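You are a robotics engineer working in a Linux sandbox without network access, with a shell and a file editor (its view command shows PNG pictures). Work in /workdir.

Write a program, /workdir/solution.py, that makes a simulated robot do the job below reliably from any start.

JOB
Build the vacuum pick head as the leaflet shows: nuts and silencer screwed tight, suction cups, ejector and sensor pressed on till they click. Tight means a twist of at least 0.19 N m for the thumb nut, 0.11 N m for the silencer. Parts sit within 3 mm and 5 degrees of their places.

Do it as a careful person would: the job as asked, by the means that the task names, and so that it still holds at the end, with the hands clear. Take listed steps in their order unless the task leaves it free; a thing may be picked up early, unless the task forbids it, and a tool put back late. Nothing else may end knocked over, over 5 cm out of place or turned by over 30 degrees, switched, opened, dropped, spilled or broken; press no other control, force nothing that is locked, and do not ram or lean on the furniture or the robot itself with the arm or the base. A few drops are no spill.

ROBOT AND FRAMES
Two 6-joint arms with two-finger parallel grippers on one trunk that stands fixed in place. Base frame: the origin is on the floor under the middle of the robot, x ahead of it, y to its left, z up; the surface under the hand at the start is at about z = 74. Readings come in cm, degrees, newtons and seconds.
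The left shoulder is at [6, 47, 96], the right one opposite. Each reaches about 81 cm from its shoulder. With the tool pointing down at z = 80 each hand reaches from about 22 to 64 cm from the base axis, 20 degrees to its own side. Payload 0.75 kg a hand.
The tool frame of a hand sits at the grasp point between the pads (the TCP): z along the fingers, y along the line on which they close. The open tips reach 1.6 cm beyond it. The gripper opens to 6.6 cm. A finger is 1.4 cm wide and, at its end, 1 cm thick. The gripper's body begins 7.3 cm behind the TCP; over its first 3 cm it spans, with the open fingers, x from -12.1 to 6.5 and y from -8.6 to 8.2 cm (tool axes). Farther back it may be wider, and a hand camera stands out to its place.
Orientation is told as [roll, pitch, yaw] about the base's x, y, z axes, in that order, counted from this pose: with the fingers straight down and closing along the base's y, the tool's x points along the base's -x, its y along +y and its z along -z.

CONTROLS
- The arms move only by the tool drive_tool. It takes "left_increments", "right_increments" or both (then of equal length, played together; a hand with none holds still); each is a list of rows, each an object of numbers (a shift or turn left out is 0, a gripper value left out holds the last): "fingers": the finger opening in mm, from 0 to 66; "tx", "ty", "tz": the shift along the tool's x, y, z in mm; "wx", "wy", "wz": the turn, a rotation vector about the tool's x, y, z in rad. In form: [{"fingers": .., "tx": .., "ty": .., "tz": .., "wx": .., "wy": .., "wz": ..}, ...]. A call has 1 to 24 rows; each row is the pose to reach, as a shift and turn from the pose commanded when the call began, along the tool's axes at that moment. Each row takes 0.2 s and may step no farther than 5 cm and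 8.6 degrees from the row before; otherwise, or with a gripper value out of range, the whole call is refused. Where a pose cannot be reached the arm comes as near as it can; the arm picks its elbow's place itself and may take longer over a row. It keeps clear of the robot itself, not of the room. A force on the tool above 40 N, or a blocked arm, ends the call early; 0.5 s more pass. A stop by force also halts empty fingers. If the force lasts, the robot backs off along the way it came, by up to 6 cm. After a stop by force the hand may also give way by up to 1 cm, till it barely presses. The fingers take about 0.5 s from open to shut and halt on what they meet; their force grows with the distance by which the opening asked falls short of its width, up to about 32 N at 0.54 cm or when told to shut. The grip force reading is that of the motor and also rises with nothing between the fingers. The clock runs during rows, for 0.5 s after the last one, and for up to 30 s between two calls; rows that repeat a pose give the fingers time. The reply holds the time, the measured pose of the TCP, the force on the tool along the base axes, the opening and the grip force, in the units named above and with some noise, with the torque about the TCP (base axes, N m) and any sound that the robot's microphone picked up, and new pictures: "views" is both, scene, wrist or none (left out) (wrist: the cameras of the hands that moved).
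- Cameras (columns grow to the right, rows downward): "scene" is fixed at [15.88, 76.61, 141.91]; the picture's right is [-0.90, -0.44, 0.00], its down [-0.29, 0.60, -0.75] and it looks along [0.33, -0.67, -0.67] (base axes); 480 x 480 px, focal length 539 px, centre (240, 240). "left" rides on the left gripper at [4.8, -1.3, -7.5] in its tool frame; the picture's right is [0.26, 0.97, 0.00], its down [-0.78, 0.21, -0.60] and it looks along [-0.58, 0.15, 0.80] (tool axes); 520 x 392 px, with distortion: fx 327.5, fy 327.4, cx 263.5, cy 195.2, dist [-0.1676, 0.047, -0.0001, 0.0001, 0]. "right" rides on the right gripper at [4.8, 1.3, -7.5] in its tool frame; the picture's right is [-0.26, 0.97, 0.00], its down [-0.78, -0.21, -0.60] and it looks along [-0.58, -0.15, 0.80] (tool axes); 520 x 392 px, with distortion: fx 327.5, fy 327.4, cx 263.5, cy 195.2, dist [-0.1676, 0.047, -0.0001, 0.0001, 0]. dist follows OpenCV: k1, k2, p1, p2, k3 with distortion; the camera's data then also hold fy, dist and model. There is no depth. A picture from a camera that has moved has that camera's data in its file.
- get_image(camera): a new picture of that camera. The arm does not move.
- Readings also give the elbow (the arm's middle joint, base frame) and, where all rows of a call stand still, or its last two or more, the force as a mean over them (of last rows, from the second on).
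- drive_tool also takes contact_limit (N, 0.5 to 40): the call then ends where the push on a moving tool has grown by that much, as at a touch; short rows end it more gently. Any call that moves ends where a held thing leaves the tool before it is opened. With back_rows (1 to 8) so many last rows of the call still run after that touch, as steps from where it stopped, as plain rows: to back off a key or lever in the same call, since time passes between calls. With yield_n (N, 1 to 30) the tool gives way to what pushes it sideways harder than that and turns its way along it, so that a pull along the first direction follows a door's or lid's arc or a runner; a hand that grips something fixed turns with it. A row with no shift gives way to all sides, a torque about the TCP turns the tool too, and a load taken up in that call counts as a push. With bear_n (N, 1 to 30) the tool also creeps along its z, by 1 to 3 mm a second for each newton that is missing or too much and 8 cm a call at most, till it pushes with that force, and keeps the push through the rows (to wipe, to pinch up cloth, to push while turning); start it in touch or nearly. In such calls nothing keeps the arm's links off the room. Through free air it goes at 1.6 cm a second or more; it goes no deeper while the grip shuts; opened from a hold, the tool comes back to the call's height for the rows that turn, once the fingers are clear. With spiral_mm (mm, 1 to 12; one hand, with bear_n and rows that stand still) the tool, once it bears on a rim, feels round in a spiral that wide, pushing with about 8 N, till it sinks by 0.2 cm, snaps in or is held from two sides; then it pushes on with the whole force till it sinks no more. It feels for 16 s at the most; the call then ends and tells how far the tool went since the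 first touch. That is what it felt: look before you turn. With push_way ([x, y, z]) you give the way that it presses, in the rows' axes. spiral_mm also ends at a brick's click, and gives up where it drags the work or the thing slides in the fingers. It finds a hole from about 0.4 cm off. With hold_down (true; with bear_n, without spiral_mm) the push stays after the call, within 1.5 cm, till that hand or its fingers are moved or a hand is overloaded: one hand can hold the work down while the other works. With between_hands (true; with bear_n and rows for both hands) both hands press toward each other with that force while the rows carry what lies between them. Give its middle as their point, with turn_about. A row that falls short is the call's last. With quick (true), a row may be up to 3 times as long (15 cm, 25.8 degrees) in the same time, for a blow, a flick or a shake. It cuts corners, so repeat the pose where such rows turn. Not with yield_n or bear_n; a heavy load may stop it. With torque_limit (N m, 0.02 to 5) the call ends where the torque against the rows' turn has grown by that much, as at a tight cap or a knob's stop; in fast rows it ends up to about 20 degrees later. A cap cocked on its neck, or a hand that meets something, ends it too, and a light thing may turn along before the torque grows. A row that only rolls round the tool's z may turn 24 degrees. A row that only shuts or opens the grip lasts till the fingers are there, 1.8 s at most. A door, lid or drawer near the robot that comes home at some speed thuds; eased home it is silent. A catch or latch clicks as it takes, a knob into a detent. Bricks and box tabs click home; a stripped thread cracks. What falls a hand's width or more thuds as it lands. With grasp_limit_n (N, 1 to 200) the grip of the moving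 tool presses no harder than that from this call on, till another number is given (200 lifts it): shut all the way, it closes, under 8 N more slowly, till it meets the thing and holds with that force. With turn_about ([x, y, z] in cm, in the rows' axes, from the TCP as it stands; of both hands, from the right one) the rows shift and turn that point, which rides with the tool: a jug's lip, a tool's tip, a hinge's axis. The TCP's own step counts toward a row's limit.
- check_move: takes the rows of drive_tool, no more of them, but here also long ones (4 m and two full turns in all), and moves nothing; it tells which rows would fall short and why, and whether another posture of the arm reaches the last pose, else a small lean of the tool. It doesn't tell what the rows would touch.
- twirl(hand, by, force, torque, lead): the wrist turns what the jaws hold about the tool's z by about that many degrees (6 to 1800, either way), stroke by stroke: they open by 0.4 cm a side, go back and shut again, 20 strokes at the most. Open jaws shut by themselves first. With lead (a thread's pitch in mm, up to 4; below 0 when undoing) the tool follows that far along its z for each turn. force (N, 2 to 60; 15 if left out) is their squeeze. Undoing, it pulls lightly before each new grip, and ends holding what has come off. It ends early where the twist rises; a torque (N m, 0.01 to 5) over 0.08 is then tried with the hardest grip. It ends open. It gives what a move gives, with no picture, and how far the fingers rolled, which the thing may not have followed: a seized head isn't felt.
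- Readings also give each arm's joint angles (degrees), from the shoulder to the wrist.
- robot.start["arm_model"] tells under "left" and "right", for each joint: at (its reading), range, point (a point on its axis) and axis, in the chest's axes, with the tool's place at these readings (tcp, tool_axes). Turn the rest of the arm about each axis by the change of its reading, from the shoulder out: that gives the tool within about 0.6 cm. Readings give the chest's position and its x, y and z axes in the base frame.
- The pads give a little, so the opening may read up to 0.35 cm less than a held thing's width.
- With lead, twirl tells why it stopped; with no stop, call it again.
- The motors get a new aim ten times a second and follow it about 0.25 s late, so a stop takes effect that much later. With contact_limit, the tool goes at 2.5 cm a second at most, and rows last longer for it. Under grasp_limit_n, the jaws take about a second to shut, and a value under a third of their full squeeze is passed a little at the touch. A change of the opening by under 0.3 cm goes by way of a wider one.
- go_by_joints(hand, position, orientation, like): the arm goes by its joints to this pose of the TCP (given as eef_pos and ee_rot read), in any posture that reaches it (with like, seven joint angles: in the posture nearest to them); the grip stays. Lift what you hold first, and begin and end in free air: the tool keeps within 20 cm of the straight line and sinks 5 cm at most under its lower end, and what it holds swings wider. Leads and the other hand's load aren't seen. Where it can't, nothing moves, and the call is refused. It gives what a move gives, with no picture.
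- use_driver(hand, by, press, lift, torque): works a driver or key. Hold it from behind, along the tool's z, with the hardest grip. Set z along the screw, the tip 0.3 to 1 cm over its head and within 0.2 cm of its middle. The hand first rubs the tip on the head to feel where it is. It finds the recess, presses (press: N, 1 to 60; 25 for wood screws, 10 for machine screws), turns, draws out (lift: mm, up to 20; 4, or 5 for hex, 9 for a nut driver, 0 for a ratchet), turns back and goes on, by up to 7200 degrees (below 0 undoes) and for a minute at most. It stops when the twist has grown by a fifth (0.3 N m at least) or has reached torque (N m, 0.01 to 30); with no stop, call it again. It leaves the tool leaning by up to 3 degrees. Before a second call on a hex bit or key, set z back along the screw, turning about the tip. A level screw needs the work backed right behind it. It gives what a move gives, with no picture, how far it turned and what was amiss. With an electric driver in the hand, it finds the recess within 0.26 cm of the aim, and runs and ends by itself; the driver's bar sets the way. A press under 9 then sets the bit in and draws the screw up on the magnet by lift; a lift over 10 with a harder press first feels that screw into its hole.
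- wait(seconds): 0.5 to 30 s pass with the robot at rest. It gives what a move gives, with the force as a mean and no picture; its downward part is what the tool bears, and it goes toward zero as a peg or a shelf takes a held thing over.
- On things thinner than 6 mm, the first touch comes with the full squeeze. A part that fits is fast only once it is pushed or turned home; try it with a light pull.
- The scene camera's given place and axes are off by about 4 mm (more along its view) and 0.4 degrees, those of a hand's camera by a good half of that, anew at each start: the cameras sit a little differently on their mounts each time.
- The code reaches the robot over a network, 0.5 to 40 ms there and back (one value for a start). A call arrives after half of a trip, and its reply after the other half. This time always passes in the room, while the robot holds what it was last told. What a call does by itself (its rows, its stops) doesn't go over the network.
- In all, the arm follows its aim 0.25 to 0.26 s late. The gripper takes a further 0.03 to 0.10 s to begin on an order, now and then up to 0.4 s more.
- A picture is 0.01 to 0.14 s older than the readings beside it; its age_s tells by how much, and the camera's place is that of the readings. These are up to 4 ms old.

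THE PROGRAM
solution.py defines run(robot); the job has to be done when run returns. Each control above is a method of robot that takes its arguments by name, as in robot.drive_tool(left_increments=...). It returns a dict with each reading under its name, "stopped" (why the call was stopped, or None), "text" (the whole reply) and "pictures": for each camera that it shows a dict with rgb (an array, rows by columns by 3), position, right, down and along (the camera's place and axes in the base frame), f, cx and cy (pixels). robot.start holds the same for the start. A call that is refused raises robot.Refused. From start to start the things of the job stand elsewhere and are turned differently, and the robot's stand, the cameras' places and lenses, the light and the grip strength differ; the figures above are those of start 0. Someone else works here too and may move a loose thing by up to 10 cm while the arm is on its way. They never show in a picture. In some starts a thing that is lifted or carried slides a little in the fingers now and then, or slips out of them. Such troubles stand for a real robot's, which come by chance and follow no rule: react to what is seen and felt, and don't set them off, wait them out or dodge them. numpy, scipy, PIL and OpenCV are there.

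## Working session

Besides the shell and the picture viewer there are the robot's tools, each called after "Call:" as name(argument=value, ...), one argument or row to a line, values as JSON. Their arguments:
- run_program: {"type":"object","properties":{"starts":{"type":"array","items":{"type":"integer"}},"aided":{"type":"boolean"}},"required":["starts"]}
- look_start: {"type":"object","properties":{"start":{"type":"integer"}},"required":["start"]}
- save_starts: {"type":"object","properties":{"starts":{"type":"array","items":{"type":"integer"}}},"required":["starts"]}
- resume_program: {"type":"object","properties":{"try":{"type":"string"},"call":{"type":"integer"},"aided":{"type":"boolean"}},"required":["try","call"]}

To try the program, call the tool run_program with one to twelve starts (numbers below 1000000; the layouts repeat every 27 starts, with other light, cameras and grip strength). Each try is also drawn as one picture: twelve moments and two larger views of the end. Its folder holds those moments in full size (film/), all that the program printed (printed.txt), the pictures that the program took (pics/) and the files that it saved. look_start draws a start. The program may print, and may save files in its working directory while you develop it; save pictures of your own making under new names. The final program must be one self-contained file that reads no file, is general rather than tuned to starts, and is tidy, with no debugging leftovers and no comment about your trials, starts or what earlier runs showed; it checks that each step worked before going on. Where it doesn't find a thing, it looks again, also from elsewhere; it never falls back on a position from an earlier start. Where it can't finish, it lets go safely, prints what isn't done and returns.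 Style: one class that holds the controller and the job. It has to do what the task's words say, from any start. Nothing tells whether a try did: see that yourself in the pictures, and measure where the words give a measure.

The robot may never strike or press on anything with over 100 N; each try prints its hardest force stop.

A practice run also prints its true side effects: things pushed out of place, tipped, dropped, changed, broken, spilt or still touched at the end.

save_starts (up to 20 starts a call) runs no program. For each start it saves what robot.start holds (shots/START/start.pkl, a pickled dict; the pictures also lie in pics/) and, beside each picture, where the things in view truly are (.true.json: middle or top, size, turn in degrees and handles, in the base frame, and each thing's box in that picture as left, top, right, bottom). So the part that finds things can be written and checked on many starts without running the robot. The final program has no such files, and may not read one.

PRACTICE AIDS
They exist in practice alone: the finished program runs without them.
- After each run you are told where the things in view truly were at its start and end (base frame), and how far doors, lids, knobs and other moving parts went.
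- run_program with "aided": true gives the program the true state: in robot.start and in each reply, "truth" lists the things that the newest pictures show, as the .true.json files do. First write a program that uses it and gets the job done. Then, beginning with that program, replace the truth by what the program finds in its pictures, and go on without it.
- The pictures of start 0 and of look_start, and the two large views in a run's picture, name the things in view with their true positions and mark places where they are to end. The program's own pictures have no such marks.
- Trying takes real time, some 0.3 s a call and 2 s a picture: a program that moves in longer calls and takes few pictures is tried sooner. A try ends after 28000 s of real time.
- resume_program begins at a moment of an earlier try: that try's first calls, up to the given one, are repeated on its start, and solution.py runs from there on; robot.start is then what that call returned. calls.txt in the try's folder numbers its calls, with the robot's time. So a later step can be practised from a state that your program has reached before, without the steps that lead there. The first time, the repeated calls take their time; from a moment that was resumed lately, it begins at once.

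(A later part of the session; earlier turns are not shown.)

```bash
cd /workdir && cat src/e_plan.py
```

```text
    # ------------------------------------------------------------------------ what stands where

    def mounted(self, body, but=None):
        return [Thing(seat.kind, body @ seat.pose) for seat in self.filled if seat is not but]

    def things(self, *without, but=None):
        """All that is known to stand on the table, without some loose things, or one seat's part."""
        body = [] if self.body is None else [Thing(BODY, self.body)]
        loose = [part for part in self.loose if part not in without]
        return [PEDESTAL] + body + self.mounted(self.body, but) + self.fixtures + loose

    def stands(self):
        return [thing for thing in self.fixtures if thing.kind in STANDS]

    def supports(self):
        """The things that a loose part may stand on."""
        return [thing for thing in self.things(*self.loose) if thing.kind in (BODY, STRIP) + STANDS]

    def wanted(self, kind):
        return sum(seat.kind is kind and seat not in self.filled for seat in SEATS)

    def overview(self, count):
        """Pictures of the whole table from both hands, from other places for each count."""
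        ahead, aside, spin = ((0, 0, 0), (0, -4, 20), (2, 2, -15))[count % 3]
        shots = []
        for hand in sorted(HANDS, key=lambda name: abs(self.tool(name)[1, 3])):
            for x, y, height, yaw, lean in OVERVIEW:
                tool = leaning_tool(x + ahead * (x < 45), SIDE[hand] * (y + aside), TABLE + height,
                                    SIDE[hand] * (yaw + spin) * DEG, lean * DEG)
                if np.isfinite(self.posture_cost(hand, tool)):
                    self.travel(hand, tool, fingers=6.6)
                    shots.append(self.look(hand))
        return shots

    def refit_body(self, shots):
        """Corrects the body's place; tells whether the shots show it about there."""
        for reaches in ((10, 6, 4, 2, 2), (22, 15, 10, 6, 4, 2, 2)):
            fit = fit_model(shots, partial(assembly_edges, self.filled), self.body,
                            firmness((0.05 * DEG, 0.05 * DEG, 2 * DEG), (0.5, 0.5, 0.005)), reaches)
            note("  body", vector_of(inverse(self.body) @ fit.pose)[2:5] * (57.3, 1, 1), fit.count, round(fit.share, 2))  #D
            if fit.share > 0.55 and fit.count > 25:
                self.body = flat_pose(*fit.pose[:2, 3], bearing(fit.pose[:3, 0]))
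                return True
        return False

    def outline(self):
        return carry(self.body, body_edge_sets()[0][0][::4])

    def find_body(self, shots):
        """Finds the body in shots, where it was or else wherever it has gone."""
        if self.refit_body(fullest_shots(shots, self.outline(), 3)):
            return
        before = self.body
        found, _ = search_body(shots, self.body[:3, 3], 25, np.arange(0, 360, 4) * DEG,
                               not self.wanted(STRIP))
        for self.body in (found, before):
            if self.refit_body(self.views(self.outline(), (28, 40))):
                return
        raise Setback("the body is not to be seen")

    def survey(self):
        """Finds everything on the table anew."""
        shots = self.overview(self.surveys)
        self.surveys += 1
        self.table = find_table(shots)
        self.find_body(shots)
        self.fixtures, self.loose = [find_leaflet(shots)], []
        if self.wanted(STRIP):
            self.loose = [find_strip(shots, self.table, self.things())]
        for kind in STANDS:
            self.fixtures.append(find_stand(shots, kind, self.table, self.things()))
        self.fixtures = [thing for thing in self.fixtures if thing.merit > 0.3]
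        empty = [seat for seat in SEATS if seat not in self.filled]
        self.loose += self.new_parts(shots, self.table, empty)
        note("survey", report(self))  #D

    def new_parts(self, shots, area, expected):
        """The small loose parts that the shots show within an area.

        Expected grey parts that do not show by colour or bore are looked for by their edges.
        """
        trays = [thing for thing in self.fixtures if thing.kind in TRAYS]
        known = self.things(*[part for part in self.loose if part.kind is not STRIP])
        known = [thing for thing in known if thing not in trays]
        known += [Thing(seat.kind, self.body @ seat.pose) for seat in self.begun]
        parts = find_parts(shots, partial(telltale_spots, known, area), self.supports())
        parts = [part for i, part in enumerate(parts) if part.merit > (
            0.3 if count_of(part.kind, parts[:i]) < self.wanted(part.kind) else 0.55)]
        for kind in (NUT, SILENCER):
            sure = [part for part in parts if part.merit > 0.45 or part.kind is not kind]
            lacking = count_of(kind, expected) - count_of(kind, sure)
            if lacking > 0:
                inner = np.add(area, [[2], [-2]])
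                more = find_parts(shots, partial(strange_spots, known + sure, trays, inner, [kind]),
                                  self.supports())
                note("second pass", kind.name, report(self, more[:4]))  #D
                more = [part for part in more[:lacking] if part.merit > 0.55]
                parts = more + [part for part in parts if room_at(more, middle_of(part)) > 0.5]
        return parts

    def inspect(self, part):
        """Looks closely at a part and its neighbours; returns it as it now is."""
        middle = middle_of(part)
        if part.kind is STRIP:
            shots = self.views(points_of(part), (22, 34))
            strip = fitted_strip(shots, part.pose)
            if strip.merit < 0.7:
                strip = max(strip, find_strip(shots, self.table, self.things(part)), key=merit_of)
            self.loose[self.loose.index(part)] = strip
            if strip.merit < 0.6:
                raise Setback("the strip is not where it was")
        else:
            shots = self.views(middle + hole(0, 0, 0, 3.5, 8)[0], (17, 24))
        for stand in self.stands():
            fit = fit_thing([masked(shot, self.loose) for shot in shots], stand.kind, stand.pose,
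                            FLAT, (12, 8, 4, 2))
            if fit.share > 0.65 and fit.count > 60:
                stand.pose = fit.pose
        area = np.clip([middle - 9, middle + 9], *self.table)
        found = self.new_parts(shots, area, [part])
        self.loose = found + [old for old in self.loose if old.kind is STRIP or not (
            room_at(found, middle_of(old)) < 0.8 or over(area, middle_of(old), 2)
            and min(view_cost(shot, middle_of(old)) for shot in shots) < 40)]
        note("inspect", part.kind.name, middle, report(self, found + [p for p in self.loose if p.kind is STRIP is part.kind]))  #D
        again = [new for new in self.loose if new.kind is part.kind and new is not part
                 and new.merit > 0.4 and (new.kind is STRIP or norm(middle_of(new) - middle) < 3.5)]
        if not again:
            raise Setback(f"the {part.kind.name} is not where it was")
        return min(again, key=lambda new: norm(middle_of(new) - middle))

    # ------------------------------------------------------------------------ planning

    def tool_costs(self, tools, widths, things, seat=None, least=0.18):
        """How awkward and how cramped it is to come to tool poses, indexed [hand, grasp, spin].

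        At a screwed seat the tool must be upright and have room for whole turns.
        """
        raised = shift(z=3.5 + (seat.travel if seat else 0)) @ tools
        stages = np.array([tools, raised, tools @ shift(z=-5)])
        costs = np.array([self.posture_cost(hand, stages).max(0) for hand in HANDS])
        reached = np.isfinite(costs).any(0)
        screwed = seat is not None and seat.twist > 0
        if screwed:
            costs[:, tools[..., 2, 2] > -np.cos(5 * DEG)] = np.inf
            reached[:] = np.isfinite(costs).any((0, 2))[:, None]
        rooms = np.full(reached.shape, 1.0)
        for width in np.unique(widths):
            which = reached & (widths == width)[:, None]
            ways = np.array([tools[which], tools[which] @ shift(z=-2.5)])
            rooms[which] = gripper_room(ways, width - 0.2, width + OPENING, things, 1.0).min(0)
        if screwed:
            rooms[:] = rooms.min(1, keepdims=True)
        costs += np.where(rooms > least, 4 * excess(0.7, rooms), np.inf)
        return costs * (1 if seat is None else 1.5)

    def handling_costs(self, kind, pose, things, seat=None):
        """The cost of holding a part in this pose, indexed [hand, grasp, spin]."""
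        tools, widths, own = grasps_of(kind)
        return self.tool_costs(pose @ tools, widths, things, seat) + own[:, None] / 2

    def resting_places(self, kind, things, ways, count, side=0.0):
        """For each way of resting, some well spread poses with free room, at about y = side."""
        places = np.array([(x, y, TABLE) for x in np.arange(max(self.table[0][0] + 4, 28), 62, 2.0)
                           for y in np.arange(-56, 57, 2.0)])
        along = np.linspace(-1, 1, 9)[:, None] * excess(kind.solids[0].half[0], 1.4)
        poses = []
        for attitude in ways:
            line = places[:, None] + along * attitude[:3, 0]
            room = room_at(things, line + UP, 6.0).min(1) * over(self.table, line, 3).all(1)
            merits = np.where(room > 3.2, room, -np.inf) - 0.08 * norm(places[:, :2] - (34, side))
            for _ in range(count):
                if merits.max() > -np.inf:
                    place = places[merits.argmax()]
                    poses.append(resting(kind, attitude, place, TABLE))
                    merits[norm(places - place) < 9] = -np.inf
        return poses

    def best_move(self, source, rests, tables, onward):
        """The cheapest move to one of the rests, given their costs and what follows on each."""
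        totals = source.min(2) + tables + np.reshape(onward, (-1, 1, 1))
        rest, hand, grasp = np.unravel_index(totals.argmin(), totals.shape)
        return Move(totals.min(), HANDS[hand], grasp, source[hand, grasp].argmin(), rests[rest])

    def way_to_seat(self, part, seat, things, effort=3):
        """The first move of a part's cheapest way to its seat, if need be by rests on the table."""
        kind = part.kind
        source = self.handling_costs(kind, part.pose, things)
        rests = [None]
        tables = [self.handling_costs(kind, self.body @ seat.pose, things, seat).min(2)]
        ways = attitudes(kind, 24 if kind is STRIP else 8)
        upright = [way for way in ways if way[2, 2] > 0.9]
        lying = [way for way in ways if abs(way[2, 2]) < 0.2]
        for more, count in (([], 0), (upright, 4 + 8 // len(upright)), (lying, 3))[:effort]:
            for rest in self.resting_places(kind, things, more, count):
                rests.append(rest)
                tables.append(self.handling_costs(kind, rest, things).min(2))
            steps = np.array([(table + np.array(tables)).min((1, 2)) for table in tables]) + 4
            onward = np.r_[0, np.full(len(rests) - 1, np.inf)]
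            for _ in range(3):
                onward = np.minimum(onward, (steps + onward).min(1))
            move = self.best_move(source, rests, np.array(tables), onward)
            if move.cost < 9 or np.isinf(source).all() or np.isinf(tables[0]).all():
                break
        return move

    def way_aside(self, part, keep_clear=()):
        """The move that takes a part to a free place away from the given things."""
        things = self.things(part)
        ways = [way for way in attitudes(part.kind, 24 if part.kind is STRIP else 8)
                if way[2, 2] > 0.9 or abs(way[2, 2] - part.pose[2, 2]) < 0.3]
        rests = self.resting_places(part.kind, things + list(keep_clear), ways, 2 + 6 // len(ways),
                                    0.7 * part.pose[1, 3])
        if not rests:
            raise Setback("there is no free place on the table")
        tables = [self.handling_costs(part.kind, rest, things).min(2) for rest in rests]
        return self.best_move(self.handling_costs(part.kind, level(part), things), rests,
                              np.array(tables), [3 * (rest[2, 2] < 0.9) for rest in rests])

    def overreach(self, bodies):
        """How far the farthest unfinished seat lies beyond the hands' reach, for each pose."""
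        seats = [seat for seat in SEATS if seat not in self.finished]
        places = carry_all(bodies, np.array([seat.pose[:3, 3] for seat in seats]))
        spans = np.min([norm((places - self.shoulder[hand])[..., :2]) for hand in HANDS], 0)
        return (spans - [UPRIGHT_REACH if seat.twist else LEANING_REACH for seat in seats]).max(-1)

    def way_of_body(self):
        """The least drag that brings the seats in reach, and the parts in its way."""
        slides = np.array(list(product(range(-22, 5), range(-16, 17), BODY_TURNS)))
        place = np.r_[self.body[:2, 3], bearing(self.body[:3, 0])]
        goals = flat_poses(place + slides * (1, 1, DEG))
        corners = carry_all(goals, corners_of(BODY.solids[0]))
        good = (self.overreach(goals) < -1.5) & over(self.table, corners, 0.5).all(1)
        slides, goals = slides[good], goals[good]
        stages = np.linalg.inv(flat_poses(place + np.linspace(0, slides * (1, 1, DEG), 7, axis=1)))
        costs, blockers = norm(slides[:, :2]) + 0.2 * np.abs(slides[:, 2]), {}
        for thing in self.fixtures + self.loose:
            points = carry_all(stages, points_of(thing))
            room = outside(PLATE, points[..., 0], points[..., 1]).min(2)
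            blockers[thing] = room.min(1) < np.minimum(room[:, 0] - 0.2, 1.3)
            costs += np.where(blockers[thing], 6 if thing in self.loose else np.inf, 0)
        for i in np.argsort(costs)[:min(60, np.isfinite(costs).sum())]:
            in_way = [part for part in self.loose if blockers[part][i]]
            others = [thing for thing in self.fixtures + self.loose if thing not in in_way]
            source, table = (
                self.handling_costs(BODY, pose, [*others, Thing(BODY_BUT_BAR, pose), *self.mounted(pose)])
                for pose in (self.body, goals[i]))
            move = self.best_move(source, [goals[i]], table.min(2)[None], 0)
            if move.cost < np.inf:
                return move, in_way
        raise Setback("the body cannot be brought within reach")

    def way_of_sweep(self, strip):
        """The hand that draws the strip nearer, its first and last pose, and the strip's end pose.

        Drawn off its middle, the strip also swings round.
        """
        hand = min(HANDS, key=lambda name: norm(strip.pose[:3, 3] - self.shoulder[name]))
        flat = flat_pose(*strip.pose[:2, 3], bearing(strip.pose[:3, 0]), strip.pose[2, 3])
        if (flat[:3, 3] - self.shoulder[hand]) @ flat[:3, 1] < 0:
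            flat = flat @ turn(z=np.pi)
        things, choices = self.things(strip), []
        for x in np.arange(-12, 13, 1.5):
            lever = np.sign(x) * max(abs(x) - 3.6, 0)
            starts = np.array([flat @ leaning_tool(x, 3.0, 0.45, np.pi / 2, lean * DEG)
                               @ shift(-0.5, 0, -1.6) for lean in range(0, 55, 5)])
            for way in range(2, 13, 2):
                swung = turn(z=-way * lever / (lever ** 2 + STRIP_BOX[1][0] ** 2 / 3))
                goal = flat @ shift(lever, -way) @ swung @ shift(-lever)
                if room_at(things, points_of(Thing(STRIP, goal)) + 0.1 * UP).min() < 2.4:
                    break
                ends = shift(*-(way + 1.0) * flat[:3, 1]) @ starts
                costs = self.tool_costs(np.stack([starts, ends], 1), np.full(len(starts), 5.3),
                                        things, least=0)[HANDS.index(hand)].max(1)
                best = costs.argmin()
                choices.append((costs[best] + 0.2 * abs(x) - 0.5 * way, starts[best], ends[best], goal))
        cost, *poses = min(choices, key=lambda choice: choice[0], default=(np.inf,))
        note("SWEEP", cost, [pose[:3, 3] for pose in poses])  #D
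        if np.isinf(cost):
            raise Setback("the strip lies out of reach")
        return hand, *poses
```

```bash
cd /workdir && sed -n 1,260p src/f_job.py
```

```text
    # ------------------------------------------------------------------------ taking and leaving

    def sight_part(self, hand, part, reaches, height=0.06):
        """Corrects a part's pose from where the hand is; the part must be about where it was."""
        shot, middle = self.look(hand), middle_of(part)
        tilt = (0.2 if part.kind.profile and part.pose[2, 2] > 0.99 else 1.0) * DEG
        prior = about(part.pose, middle, firmness((tilt, tilt, 6 * DEG), (0.6, 0.6, height)))
        fit = fit_thing([shot], part.kind, part.pose, prior, reaches)
        note("  sight", part.kind.name, middle_of(Thing(part.kind, fit.pose)) - middle, round(angle_between(fit.pose[:3, 2], part.pose[:3, 2]) / DEG, 1), fit.count, round(fit.share, 2))  #D
        if fit.share < 0.45 or norm(middle_of(Thing(part.kind, fit.pose)) - middle) > 1.0:
            raise Setback(f"the {part.kind.name} is not where it was")
        part.pose = fit.pose

    def close_on(self, hand, width, squeeze=200):
        self.set_fingers(hand, 0, squeeze)
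        if squeeze > 20: note("  shut", self.gap(hand), width)  #D
        if not width - 0.55 < self.gap(hand) < width + 0.4:
            raise Setback("the fingers did not close on the part as they should")

    def grip(self, part, move):
        """Closes a hand on a part, looking at it before the way down and between the fingers."""
        tools, widths, _ = grasps_of(part.kind)
        hand, width = move.hand, widths[move.grasp]

        def tool():
            return level(part) @ tools[move.grasp, move.spin]

        self.travel(hand, tool() @ shift(z=-5), fingers=width + OPENING)
        self.sight_part(hand, part, (14, 9, 5, 3, 2))
        self.reach(hand, tool() @ shift(z=-2), 0.2, 0.3, 2)
        for _ in range(3):
            self.reach(hand, tool(), 0.1, 0.2, pace=1.0)
            self.sight_part(hand, part, (8, 5, 3, 2))
            miss = (inverse(tool()) @ self.tool(hand))[:3, 3]
            note("  at grasp", miss, truth_in_tool(self, hand, part))  #D
            if (np.abs(miss) < (0.22, 0.25, 0.33)).all():
                break
        held = seated(part.kind, inverse(self.tool(hand)) @ level(part))
        self.close_on(hand, width)
        self.load = Load(hand, part.kind, width, held, held)
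        self.load.seen = self.sight_load(self.look(hand), 2 * DEG, 0.3).pose

    def sight_load(self, shot, turns, shifts, reaches=(14, 9, 5, 3, 2)):
        """Fits the held part to a shot, letting it turn and shift by about so much."""
        load = self.load
        bare = replace(shot, camera=self.mount[load.hand], hidden=np.zeros_like(shot.hidden))
        prior = firmness(turns * np.array([0.08, 1, 0.08]), shifts * np.array([1, 0.07, 1]))
        return fit_thing([bare], load.kind, load.seen, about(load.seen, (0, 0, 0.8), prior),
                         reaches, edges_past_fingers)

    def watch_load(self):
        """Looks whether the part is still held, and follows it if it has slid in the fingers."""
        load = self.load
        shot = self.look(load.hand)
        if self.gap(load.hand) < load.width - 0.7:
            raise Setback(f"the {load.kind.name} has slipped out")
        still = self.sight_load(shot, 0.01 * DEG, 0.001, (2,))
        fit, turned = (self.sight_load(shot, turns * DEG, 0.3) for turns in (0.1, 4))
        counts = still.count, fit.count, turned.count  #D
        if turned.count > max(fit.count, still.count) + 12:
            fit = turned
        slid = fit.pose @ inverse(load.seen)
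        note("  load", vector_of(slid)[1] / DEG, carry(slid, load.pose[:3, 3]) - load.pose[:3, 3], fit.count, still.count, round(fit.share, 2), counts[1:], "H", load.pose[:3, 3], truth_in_tool(self, load.hand, load))  #D
        if fit.share > 0.3 and fit.count > 1.15 * still.count + 4:
            load.pose, load.seen = slid @ load.pose, fit.pose
        return masked(shot, [Thing(load.kind, self.tool(load.hand) @ load.pose)], 3)

    def lift(self, part, move):
        self.grip(part, move)
        self.loose.remove(part)
        if self.slide(move.hand, shift(z=3.5) @ self.tool(move.hand))["stopped"]:
            raise Setback(f"the {part.kind.name} did not come up")

    def let_go(self, hand):
        """Opens the fingers a little and draws them back."""
        self.relax(hand)
        self.set_fingers(hand, self.opening[hand])
        self.load = None
        self.slide(hand, self.tool(hand) @ shift(z=-5))

    def best_spin(self, goal, seat=None):
        """Of the poses like the goal, the one to which the held part is most easily brought."""
        load = self.load
        goals = goal @ spins_of(load.kind)
        costs = self.tool_costs((goals @ inverse(load.pose))[None], np.array([load.width]),
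                                self.things(), seat, -0.15)[HANDS.index(load.hand), 0]
        if np.isinf(costs).all():
            raise Setback(f"the {load.kind.name} cannot be brought there as it is held")
        return goals[costs.argmin()]

    def put_down(self, rest):
        load, hand = self.load, self.load.hand
        rest = self.best_spin(rest)
        self.travel(hand, shift(z=3.5) @ rest @ inverse(load.pose))
        self.watch_load()
        tool = rest @ inverse(load.pose)
        self.descend(hand, shift(z=0.45) @ tool, 0.3)
        self.slide(hand, shift(z=-0.08) @ tool, 0.3, push=-1.5 * UP)
        note("  placed", self.tool(hand)[:3, 3] - tool[:3, 3], rest[:3, 3])  #D
        self.loose.append(Thing(load.kind, shift(*(self.tool(hand) - tool)[:2, 3]) @ rest))
        self.let_go(hand)

    def shift_part(self, part, move):
        """Takes a part to the rest of a move, and returns it as it then is."""
        note("SHIFT", part.kind.name, describe(part, move))  #D
        if np.isinf(move.cost):
            raise Setback(f"the {part.kind.name} cannot be grasped")
        self.lift(part, move)
        self.put_down(move.rest)
        return self.loose[-1]

    def put_aside(self, part, keep_clear):
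        part = self.inspect(part)
        self.shift_part(part, self.way_aside(part, keep_clear))

    # ------------------------------------------------------------------------ moving by dragging

    def bring_body_in_reach(self):
        """Drags the body by its bar till the hands can work on all of its seats."""
        while self.overreach(self.body) > 0:
            move, in_way = self.way_of_body()
            note("BODY", self.overreach(self.body), (move.rest - self.body)[:2, 3], vector_of(move.rest @ inverse(self.body))[2] / DEG, [p.kind.name for p in in_way], describe(Thing(BODY, self.body), move))  #D
            if in_way:
                way = [Thing(BODY, self.body @ motion(share * vector_of(inverse(self.body) @ move.rest)))
                       for share in (0.3, 0.6, 1.0)]
                self.put_aside(in_way[0], way)
            else:
                self.drag_body(move)
            self.spend()

    def drag_body(self, move):
        hand, grasp = move.hand, grasps_of(BODY)[0][move.grasp, 0]
        self.travel(hand, self.body @ grasp @ shift(z=-6), fingers=3.6 + OPENING)
        before = self.body
        if not self.refit_body([self.look(hand)]) or norm((self.body - before)[:3, 3]) > 1.5:
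            raise Setback("the body is not where it was")
        for back in (2.5, 0):
            self.reach(hand, self.body @ grasp @ shift(z=-back), 0.15, 0.2)
        self.close_on(hand, 3.6)
        grasp = inverse(self.body) @ self.tool(hand)
        try:
            self.haul(hand, move.rest @ grasp)
        finally:
            body = self.tool(hand) @ inverse(grasp)
            self.body = flat_pose(*carry(body, (0, BAR_Y, 1.8))[:2], bearing(body[:3, 0])) @ shift(y=-BAR_Y)
        self.let_go(hand)
        self.find_body(self.views(self.outline(), (24, 36)))
        note("  dragged", (self.body - move.rest)[:2, 3], vector_of(move.rest @ inverse(self.body))[2] / DEG, self.overreach(self.body))  #D

    def haul(self, hand, goal):
        """Moves the tool level to a pose, pulling the harder the more a load holds it back."""
        pull = np.zeros(3)
        for _ in range(4):
            if self.slide(hand, goal, 1.0, push=pull)["stopped"]:
                raise Setback("a dragged thing is stuck")
            miss = (goal - self.tool(hand))[:3, 3] * (1, 1, 0)
            note("  haul", miss, pull, self.tool(hand)[2, 3] - goal[2, 3])  #D
            if norm(miss) < 0.5:
                break
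            pull = pull + unit(miss) * min(4 * norm(miss), 7)

    def sweep_strip(self, strip):
        """Draws a strip that lies beyond a grasp nearer, with the open fingers behind it."""
        hand, start, end, goal = self.way_of_sweep(strip)
        self.travel(hand, shift(z=3.5) @ start, fingers=6.6)
        self.sight_part(hand, strip, (14, 9, 5, 3, 2))
        self.descend(hand, start, 0.3)
        self.slide(hand, shift(z=-0.5) @ start, 0.3)
        self.haul(hand, shift(z=-0.5) @ end)
        self.slide(hand, shift(*unit((start - end)[:3, 3]) + UP) @ self.tool(hand))
        self.slide(hand, shift(z=4) @ self.tool(hand))
        strip.pose = goal

    # ------------------------------------------------------------------------ mounting

    def fetch(self, seat):
        """Lifts a part for a seat, after whatever moves it takes to hold it rightly for that."""
        part = None
        while True:
            self.spend()
            if part is None:
                parts = [part for part in self.loose if part.kind is seat.kind]
                if not parts:
                    raise Setback(f"no {seat.kind.name} is to be seen")
                part = min(parts, key=lambda part: min(
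                    self.way_to_seat(part, seat, self.things(part), 1).cost, 20) - 5 * part.merit)
            part = self.inspect(part)
            askew = level(part) is not part.pose
            move = self.way_aside(part) if askew else self.way_to_seat(part, seat, self.things(part))
            if np.isinf(move.cost):
                self.make_room(part, seat)
            elif move.rest is not None:
                part = self.shift_part(part, move)
            else:
                note("FETCH", part.kind.name, describe(part, move))  #D
                return self.lift(part, move)

    def make_room(self, part, seat):
        """Takes away a neighbour that bars a part's way, or draws the strip nearer."""
        ends = [part, Thing(seat.kind, self.body @ seat.pose)]
        near = sorted((other for other in self.loose if other is not part),
                      key=lambda other: room_at(ends, points_of(other), 20.0).min())[:3]
        for without in [[other] for other in near] + [near[:2], near]:
            if self.way_to_seat(part, seat, self.things(part, *without)).cost < np.inf:
                return self.put_aside(without[0], [Thing(CLEARING, shift(*middle_of(part)[:2], TABLE))])
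        if part.kind is not STRIP:
            raise Setback(f"the {part.kind.name} cannot be grasped")
        return self.sweep_strip(part)

    def insert(self, seat):
        """Tries the held part on its seat, at places round about, till it goes home."""
        load, hand = self.load, self.load.hand
        place = inverse(self.body) @ self.best_spin(self.body @ seat.pose, seat)

        def home():
            return self.body @ place @ inverse(load.pose)

        rims = [0.0]
        for pecks in PECKS:
            self.travel(hand, shift(z=seat.travel + 3.5) @ home())
            if not self.refit_body([self.watch_load()]):
                raise Setback("the body is not where it was")
            mark_bias(self, seat)  #D
            self.begun.append(seat)
            outward = turn(z=bearing(home()[:3, 3] - self.shoulder[hand]))
            for peck in pecks:
                entry = shift(*carry(outward, (*peck, seat.travel))) @ home()
                entered = self.enter(hand, seat, entry, rims)
                if entered and self.press(hand, seat, home()):
                    self.filled.append(seat)
                    return
                self.slide(hand, shift(z=(entry - self.tool(hand))[2, 3] + 0.8) @ self.tool(hand), 1.0)
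                if entered:
                    break
        raise Setback(f"the {seat.kind.name} does not go home")

    def enter(self, hand, seat, entry, rims):
        """Sets the part lightly on the mouth of its seat; tells whether it sinks in.

        rims holds the heights at which it has come to rest so far; a new one is added.
        """
        def height():
            return self.tool(hand)[2, 3] - entry[2, 3]

        def sunk():
            return self.clicked() or height() < min(max(rims), 0.15) - seat.depth

        self.sounds = ""
        self.descend(hand, shift(z=0.35) @ entry, 0.08)
        if not seat.depth:
            return True
        before = self.tool(hand)[:3, 3] - entry[:3, 3]  #D
        stopped = self.slide(hand, shift(z=-0.1) @ entry, 0.25, push=-4 * UP, rest=2)["stopped"]
        first = height()  #D
        for most in (np.inf, -0.15):
            if not stopped and not sunk() and height() < most:
                stopped = self.bear_down(hand, 3.5)["stopped"]
        note("  peck", seat.kind.name, before, first, self.tool(hand)[:3, 3] - entry[:3, 3], self.sounds, true_miss(self, seat), sunk())  #D
        if stopped:
            raise Setback("the arm was stopped at the seat: " + stopped)
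```

```bash
cd /workdir && sed -n 261,520p src/f_job.py
```

```text
        rims.append(height())
        return sunk()

    def clicked(self):
        return "snap" in self.sounds or "click" in self.sounds

    def press(self, hand, seat, home):
        """Brings a part that has entered down to its seat or its thread; tells whether it did."""
        home = shift(*(self.tool(hand) - home)[:2, 3]) @ home
        if not seat.click:
            return bool(seat.twist) or self.lower(hand, home)
        for force in np.arange(4, seat.click + 3, 3):
            if self.clicked():
                break
            reply = (self.bear_down(hand, 3) if force > 4
                     else self.slide(hand, home, 0.3, push=-force * UP, rest=2))
            if reply["stopped"]:
                break
        note("  pressed", force, (self.tool(hand) - home)[2, 3], self.sounds)  #D
        return self.clicked()

    def lower(self, hand, home):
        """Leads a part down its guides step by step, and works it free wherever it catches."""
        def height():
            return self.tool(hand)[2, 3] - home[2, 3]

        goal, sizes = height(), [0.3, 0.4, 0.5, 0.5, 0.6, 0.6]
        while goal > 0 or height() > 0.3:
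            if height() < goal + 0.3:
                goal = max(height() - 0.45, -0.1)
                reply = self.slide(hand, shift(z=goal) @ home, 0.25, push=np.zeros(3))
            elif sizes:
                note("  caught", height(), goal, (self.tool(hand) - home)[:2, 3], self.load and true_miss(self, next(s for s in SEATS if s not in self.finished)))  #D
                self.bear_down(hand, 1.5)
                reply = self.wiggle(hand, sizes.pop(0))
                home = shift(*(self.tool(hand) - home)[:2, 3]) @ home
            else:
                return False
            if reply["stopped"]:
                return False
        note("  lowered", height())  #D
        return not self.bear_down(hand, 3)["stopped"]

    def screw(self, hand, seat, part, turns):
        """Runs a part down its thread in a grip that slips at its seat, then tightens it."""
        turned = 0.0
        if turns:
            turned = STROKE - self.joints(hand)[5]
            self.roll(hand, STROKE, torque_limit=0.1)
        for _ in range(int(1.2 * seat.turns) + 5):
            self.turn_back(hand, seat, part, -STROKE)
            self.close_on(hand, seat.kind.grips[0][4], 10)
            stopped = self.roll(hand, STROKE, torque_limit=0.06)["stopped"]
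            turned += STROKE + self.joints(hand)[5]
            note("  stroke", round(turned / DEG), bool(stopped), self.state[hand + "_ft_torque"][2], (inverse(self.body @ seat.pose) @ part.pose)[:3, 3], (self.tool(hand) - part.pose)[:3, 3])  #D
            due = turned > 2 * np.pi * (0.4 * turns if stopped else turns + 0.5)
            if due and self.tighten(hand, seat, part):
                return
        raise Setback(f"the {seat.kind.name} does not get tight")

    def turn_back(self, hand, seat, part, angle):
        """Turns the open hand back round a screwed part, and centres it there by sight."""
        _, _, grip, _, width = seat.kind.grips[0]

        def centre(across):
            tool = self.tool(hand)
            goal = swing(tool[:3, 2], -UP) @ tool
            goal[:3, 3] = *part.pose[:2, 3], TABLE + seat.pose[2, 3] + grip + 1.25
            if norm((goal - tool)[:2, 3]) > across or abs((goal - tool)[2, 3]) > 0.25:
                note("  centre", (goal - tool)[:3, 3])  #D
                self.reach(hand, goal, 0.13, 0.2, pace=0.5)

        self.set_fingers(hand, width + OPENING)
        centre(0.45)
        self.roll(hand, angle)
        self.aim[hand] = self.aim[hand] @ turn(z=self.joints(hand)[5] - angle)
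        self.sight_part(hand, part, (10, 6, 4, 2), 0.15)
        centre(0.22)

    def tighten(self, hand, seat, part):
        """Turns on with the hardest grip till the twist is well over what is asked for."""
        def twist_at(angle):
            return self.roll(hand, angle * DEG)[hand + "_ft_torque"][2]

        self.turn_back(hand, seat, part, -50 * DEG)
        friction = np.clip(twist_at(-45), 0.02, 0.08)
        self.close_on(hand, seat.kind.grips[0][4])
        twist = 0.0
        for angle in range(-42, 46, 3):
            twist = max(twist, twist_at(angle) - friction)
            if twist > 1.5 * seat.twist or angle > -12 and twist < 0.07:
                break
        note("  tighten", angle, round(twist, 3), friction, self.sounds)  #D
        return twist > 1.15 * seat.twist

    def offset(self, seat, part):
        return (part.pose - self.body @ seat.pose)[:3, 3]

    def part_on(self, seat):
        """Looks at a seat from the side; returns the part as it stands there, if there is one."""
        shots = []
        for _ in range(3):
            home = Thing(seat.kind, self.body @ seat.pose)
            around = middle_of(home) + hole(0, 0, 0, 6.0, 8)[0]
            shots.append(self.view(np.vstack([around, points_of(home)[::12]]), (19, 30), shots, 45 * DEG))
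            if not self.refit_body(shots):
                raise Setback("the body is not where it was")
            others = [Thing(BODY_BUT_STUDS, self.body)] + self.mounted(self.body, seat)
            fit = max((fit_thing(shots, seat.kind, self.body @ seat.pose @ shift(z=height),
                                 firmness(0.7 * DEG, (0.04, 0.04, 0.3)), (6, 4, 3, 2),
                                 partial(edges_among, others))
                       for height in np.arange(0, seat.travel + 0.2, 0.45)), key=lambda fit: fit.share)
            part = Thing(seat.kind, fit.pose)
            note("  sits", seat.kind.name, self.offset(seat, part), round(fit.share, 2), fit.count, truth_on_body(self, part, True))  #D
            if fit.share > 0.72 and norm(self.offset(seat, part)) < 0.22:
                break
        self.filled = [other for other in self.filled if other is not seat] + [seat] * bool(fit.share > 0.66)
        return part if seat in self.filled else None

    def push_again(self, seat, part):
        """Takes hold of a part that stands on its seat, and pushes it home or else draws it off."""
        source = self.handling_costs(seat.kind, part.pose, self.things(but=seat), seat)
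        move = self.best_move(source, [None], np.zeros((1, 1, 1)), 0)
        if np.isinf(move.cost):
            raise Setback(f"the {seat.kind.name} cannot be grasped on its seat")
        self.grip(part, move)
        home, self.sounds = shift(z=-self.offset(seat, part)[2]) @ self.tool(move.hand), ""
        if not self.press(move.hand, seat, home) and seat not in self.pushed:
            self.filled.remove(seat)
            raise Setback(f"the {seat.kind.name} does not go home")

    def mount_part(self, seat):
        """Does what a seat still needs: its part set on it, made fast, and seen to sit there."""
        part = self.part_on(seat) if seat in self.begun else None
        if part is None:
            self.begun = [other for other in self.begun if other is not seat]
            self.pushed = [other for other in self.pushed if other is not seat]
        elif (norm(self.offset(seat, part)) < (0.22 if self.pushed.count(seat) < 2 else 0.35)
              and (seat in self.pushed or not seat.click + seat.twist)):
            return self.finished.append(seat)
        if self.overreach(self.body) > 0:
            return self.bring_body_in_reach()
        if part is None:
            self.fetch(seat)
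            self.insert(seat)
        else:
            self.push_again(seat, part)
        load, self.load = self.load, None
        if seat.twist:
            height = np.clip(self.offset(seat, Thing(seat.kind, self.tool(load.hand) @ load.pose))[2], 0, seat.travel)
            self.screw(load.hand, seat, Thing(seat.kind, self.body @ seat.pose @ shift(z=height)), 0 if part else seat.turns)
        self.pushed.append(seat)
        return self.let_go(load.hand)

    # ------------------------------------------------------------------------ the job

    def spend(self):
        """Counts an effort, so that no step is tried for ever."""
        self.patience -= 1
        if self.state["clock"] > 3000: self.patience = -1  #D
        if self.patience < 0:
            raise Unfinished(f"a step failed again and again ({self.trouble})")

    def free_hands(self):
        """Puts down what is still held, and draws the fingers back from whatever they are at."""
        if self.load is not None and self.gap(self.load.hand) > self.load.width - 0.7:
            try:
                self.rescue_load()
            except Setback:
                pass
        for hand in HANDS:
            if self.load is not None and self.load.hand == hand or self.tool(hand)[2, 3] < TABLE + 9:
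                self.let_go(hand)

    def rescue_load(self):
        load = self.load
        self.slide(load.hand, shift(z=4) @ self.tool(load.hand))
        self.watch_load()
        ways = [way for way in attitudes(load.kind, 8) if way[2, 2] > -0.2]
        rests = self.resting_places(load.kind, self.things(), ways, 2 + 8 // len(ways),
                                    SIDE[load.hand] * 20)
        tools = np.array([rest @ spins_of(load.kind) @ inverse(load.pose) for rest in rests])
        costs = self.tool_costs(tools, np.full(len(rests), load.width), self.things(), least=0)
        costs = costs[HANDS.index(load.hand)].min(1) + [3 * (rest[2, 2] < 0.9) for rest in rests]
        self.put_down(rests[costs.argmin()])

    def persist(self, done, step):
        """Repeats a step till it is done; after a setback, clears the hands and looks round."""
        self.patience = 36
        while not done():
            self.spend()
            try:
                if self.trouble:
                    self.free_hands()
                    self.survey()
                    self.trouble = None
                step()
            except Setback as setback:
                note("SETBACK", setback)  #D
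                self.trouble = str(setback)
                self.patience -= 2

    def prepare(self):
        """Finds the body, by the fixed camera or else from above, and calibrates the arms on it."""
        for attempt in range(4):
            try:
                shots = self.overview(attempt - 1) if attempt else [self.look("scene")]
                if self.locate_body(shots) and self.calibrate():
                    return
            except Setback as setback:
                note("SETBACK", setback)  #D
            self.offsets, self.mount = {hand: np.zeros(6) for hand in HANDS}, dict(self.stated_mount)
        raise Unfinished("the body was not seen well enough to calibrate the arms")

    def build(self):
        try:
            self.prepare()
            checkpoint(self, "cal")  #D
            self.assemble()
        except (Setback, Unfinished) as trouble:
            print("Stopped:", trouble)
        self.withdraw()

    def assemble(self):
        self.trouble = self.trouble or "the table has not been looked over"
        for seat in SEATS:
            self.persist(lambda: seat in self.finished, partial(self.mount_part, seat))
            checkpoint(self, str(SEATS.index(seat)))  #D

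    def withdraw(self):
        try:
            self.free_hands()
            self.park("left")
            if self.body is None:
                self.park("right")
            else:
                self.view(self.outline(), (36, 46), hands=["right"])
        except Setback as trouble:
            print("The hands are not clear:", trouble)
        missing = [seat.kind.name for seat in SEATS if seat not in self.finished]
        print("Not done: " + ", ".join(missing) if missing else "The pick head is built.")


def run(robot):
    PickHeadBuilder(robot).build()
```

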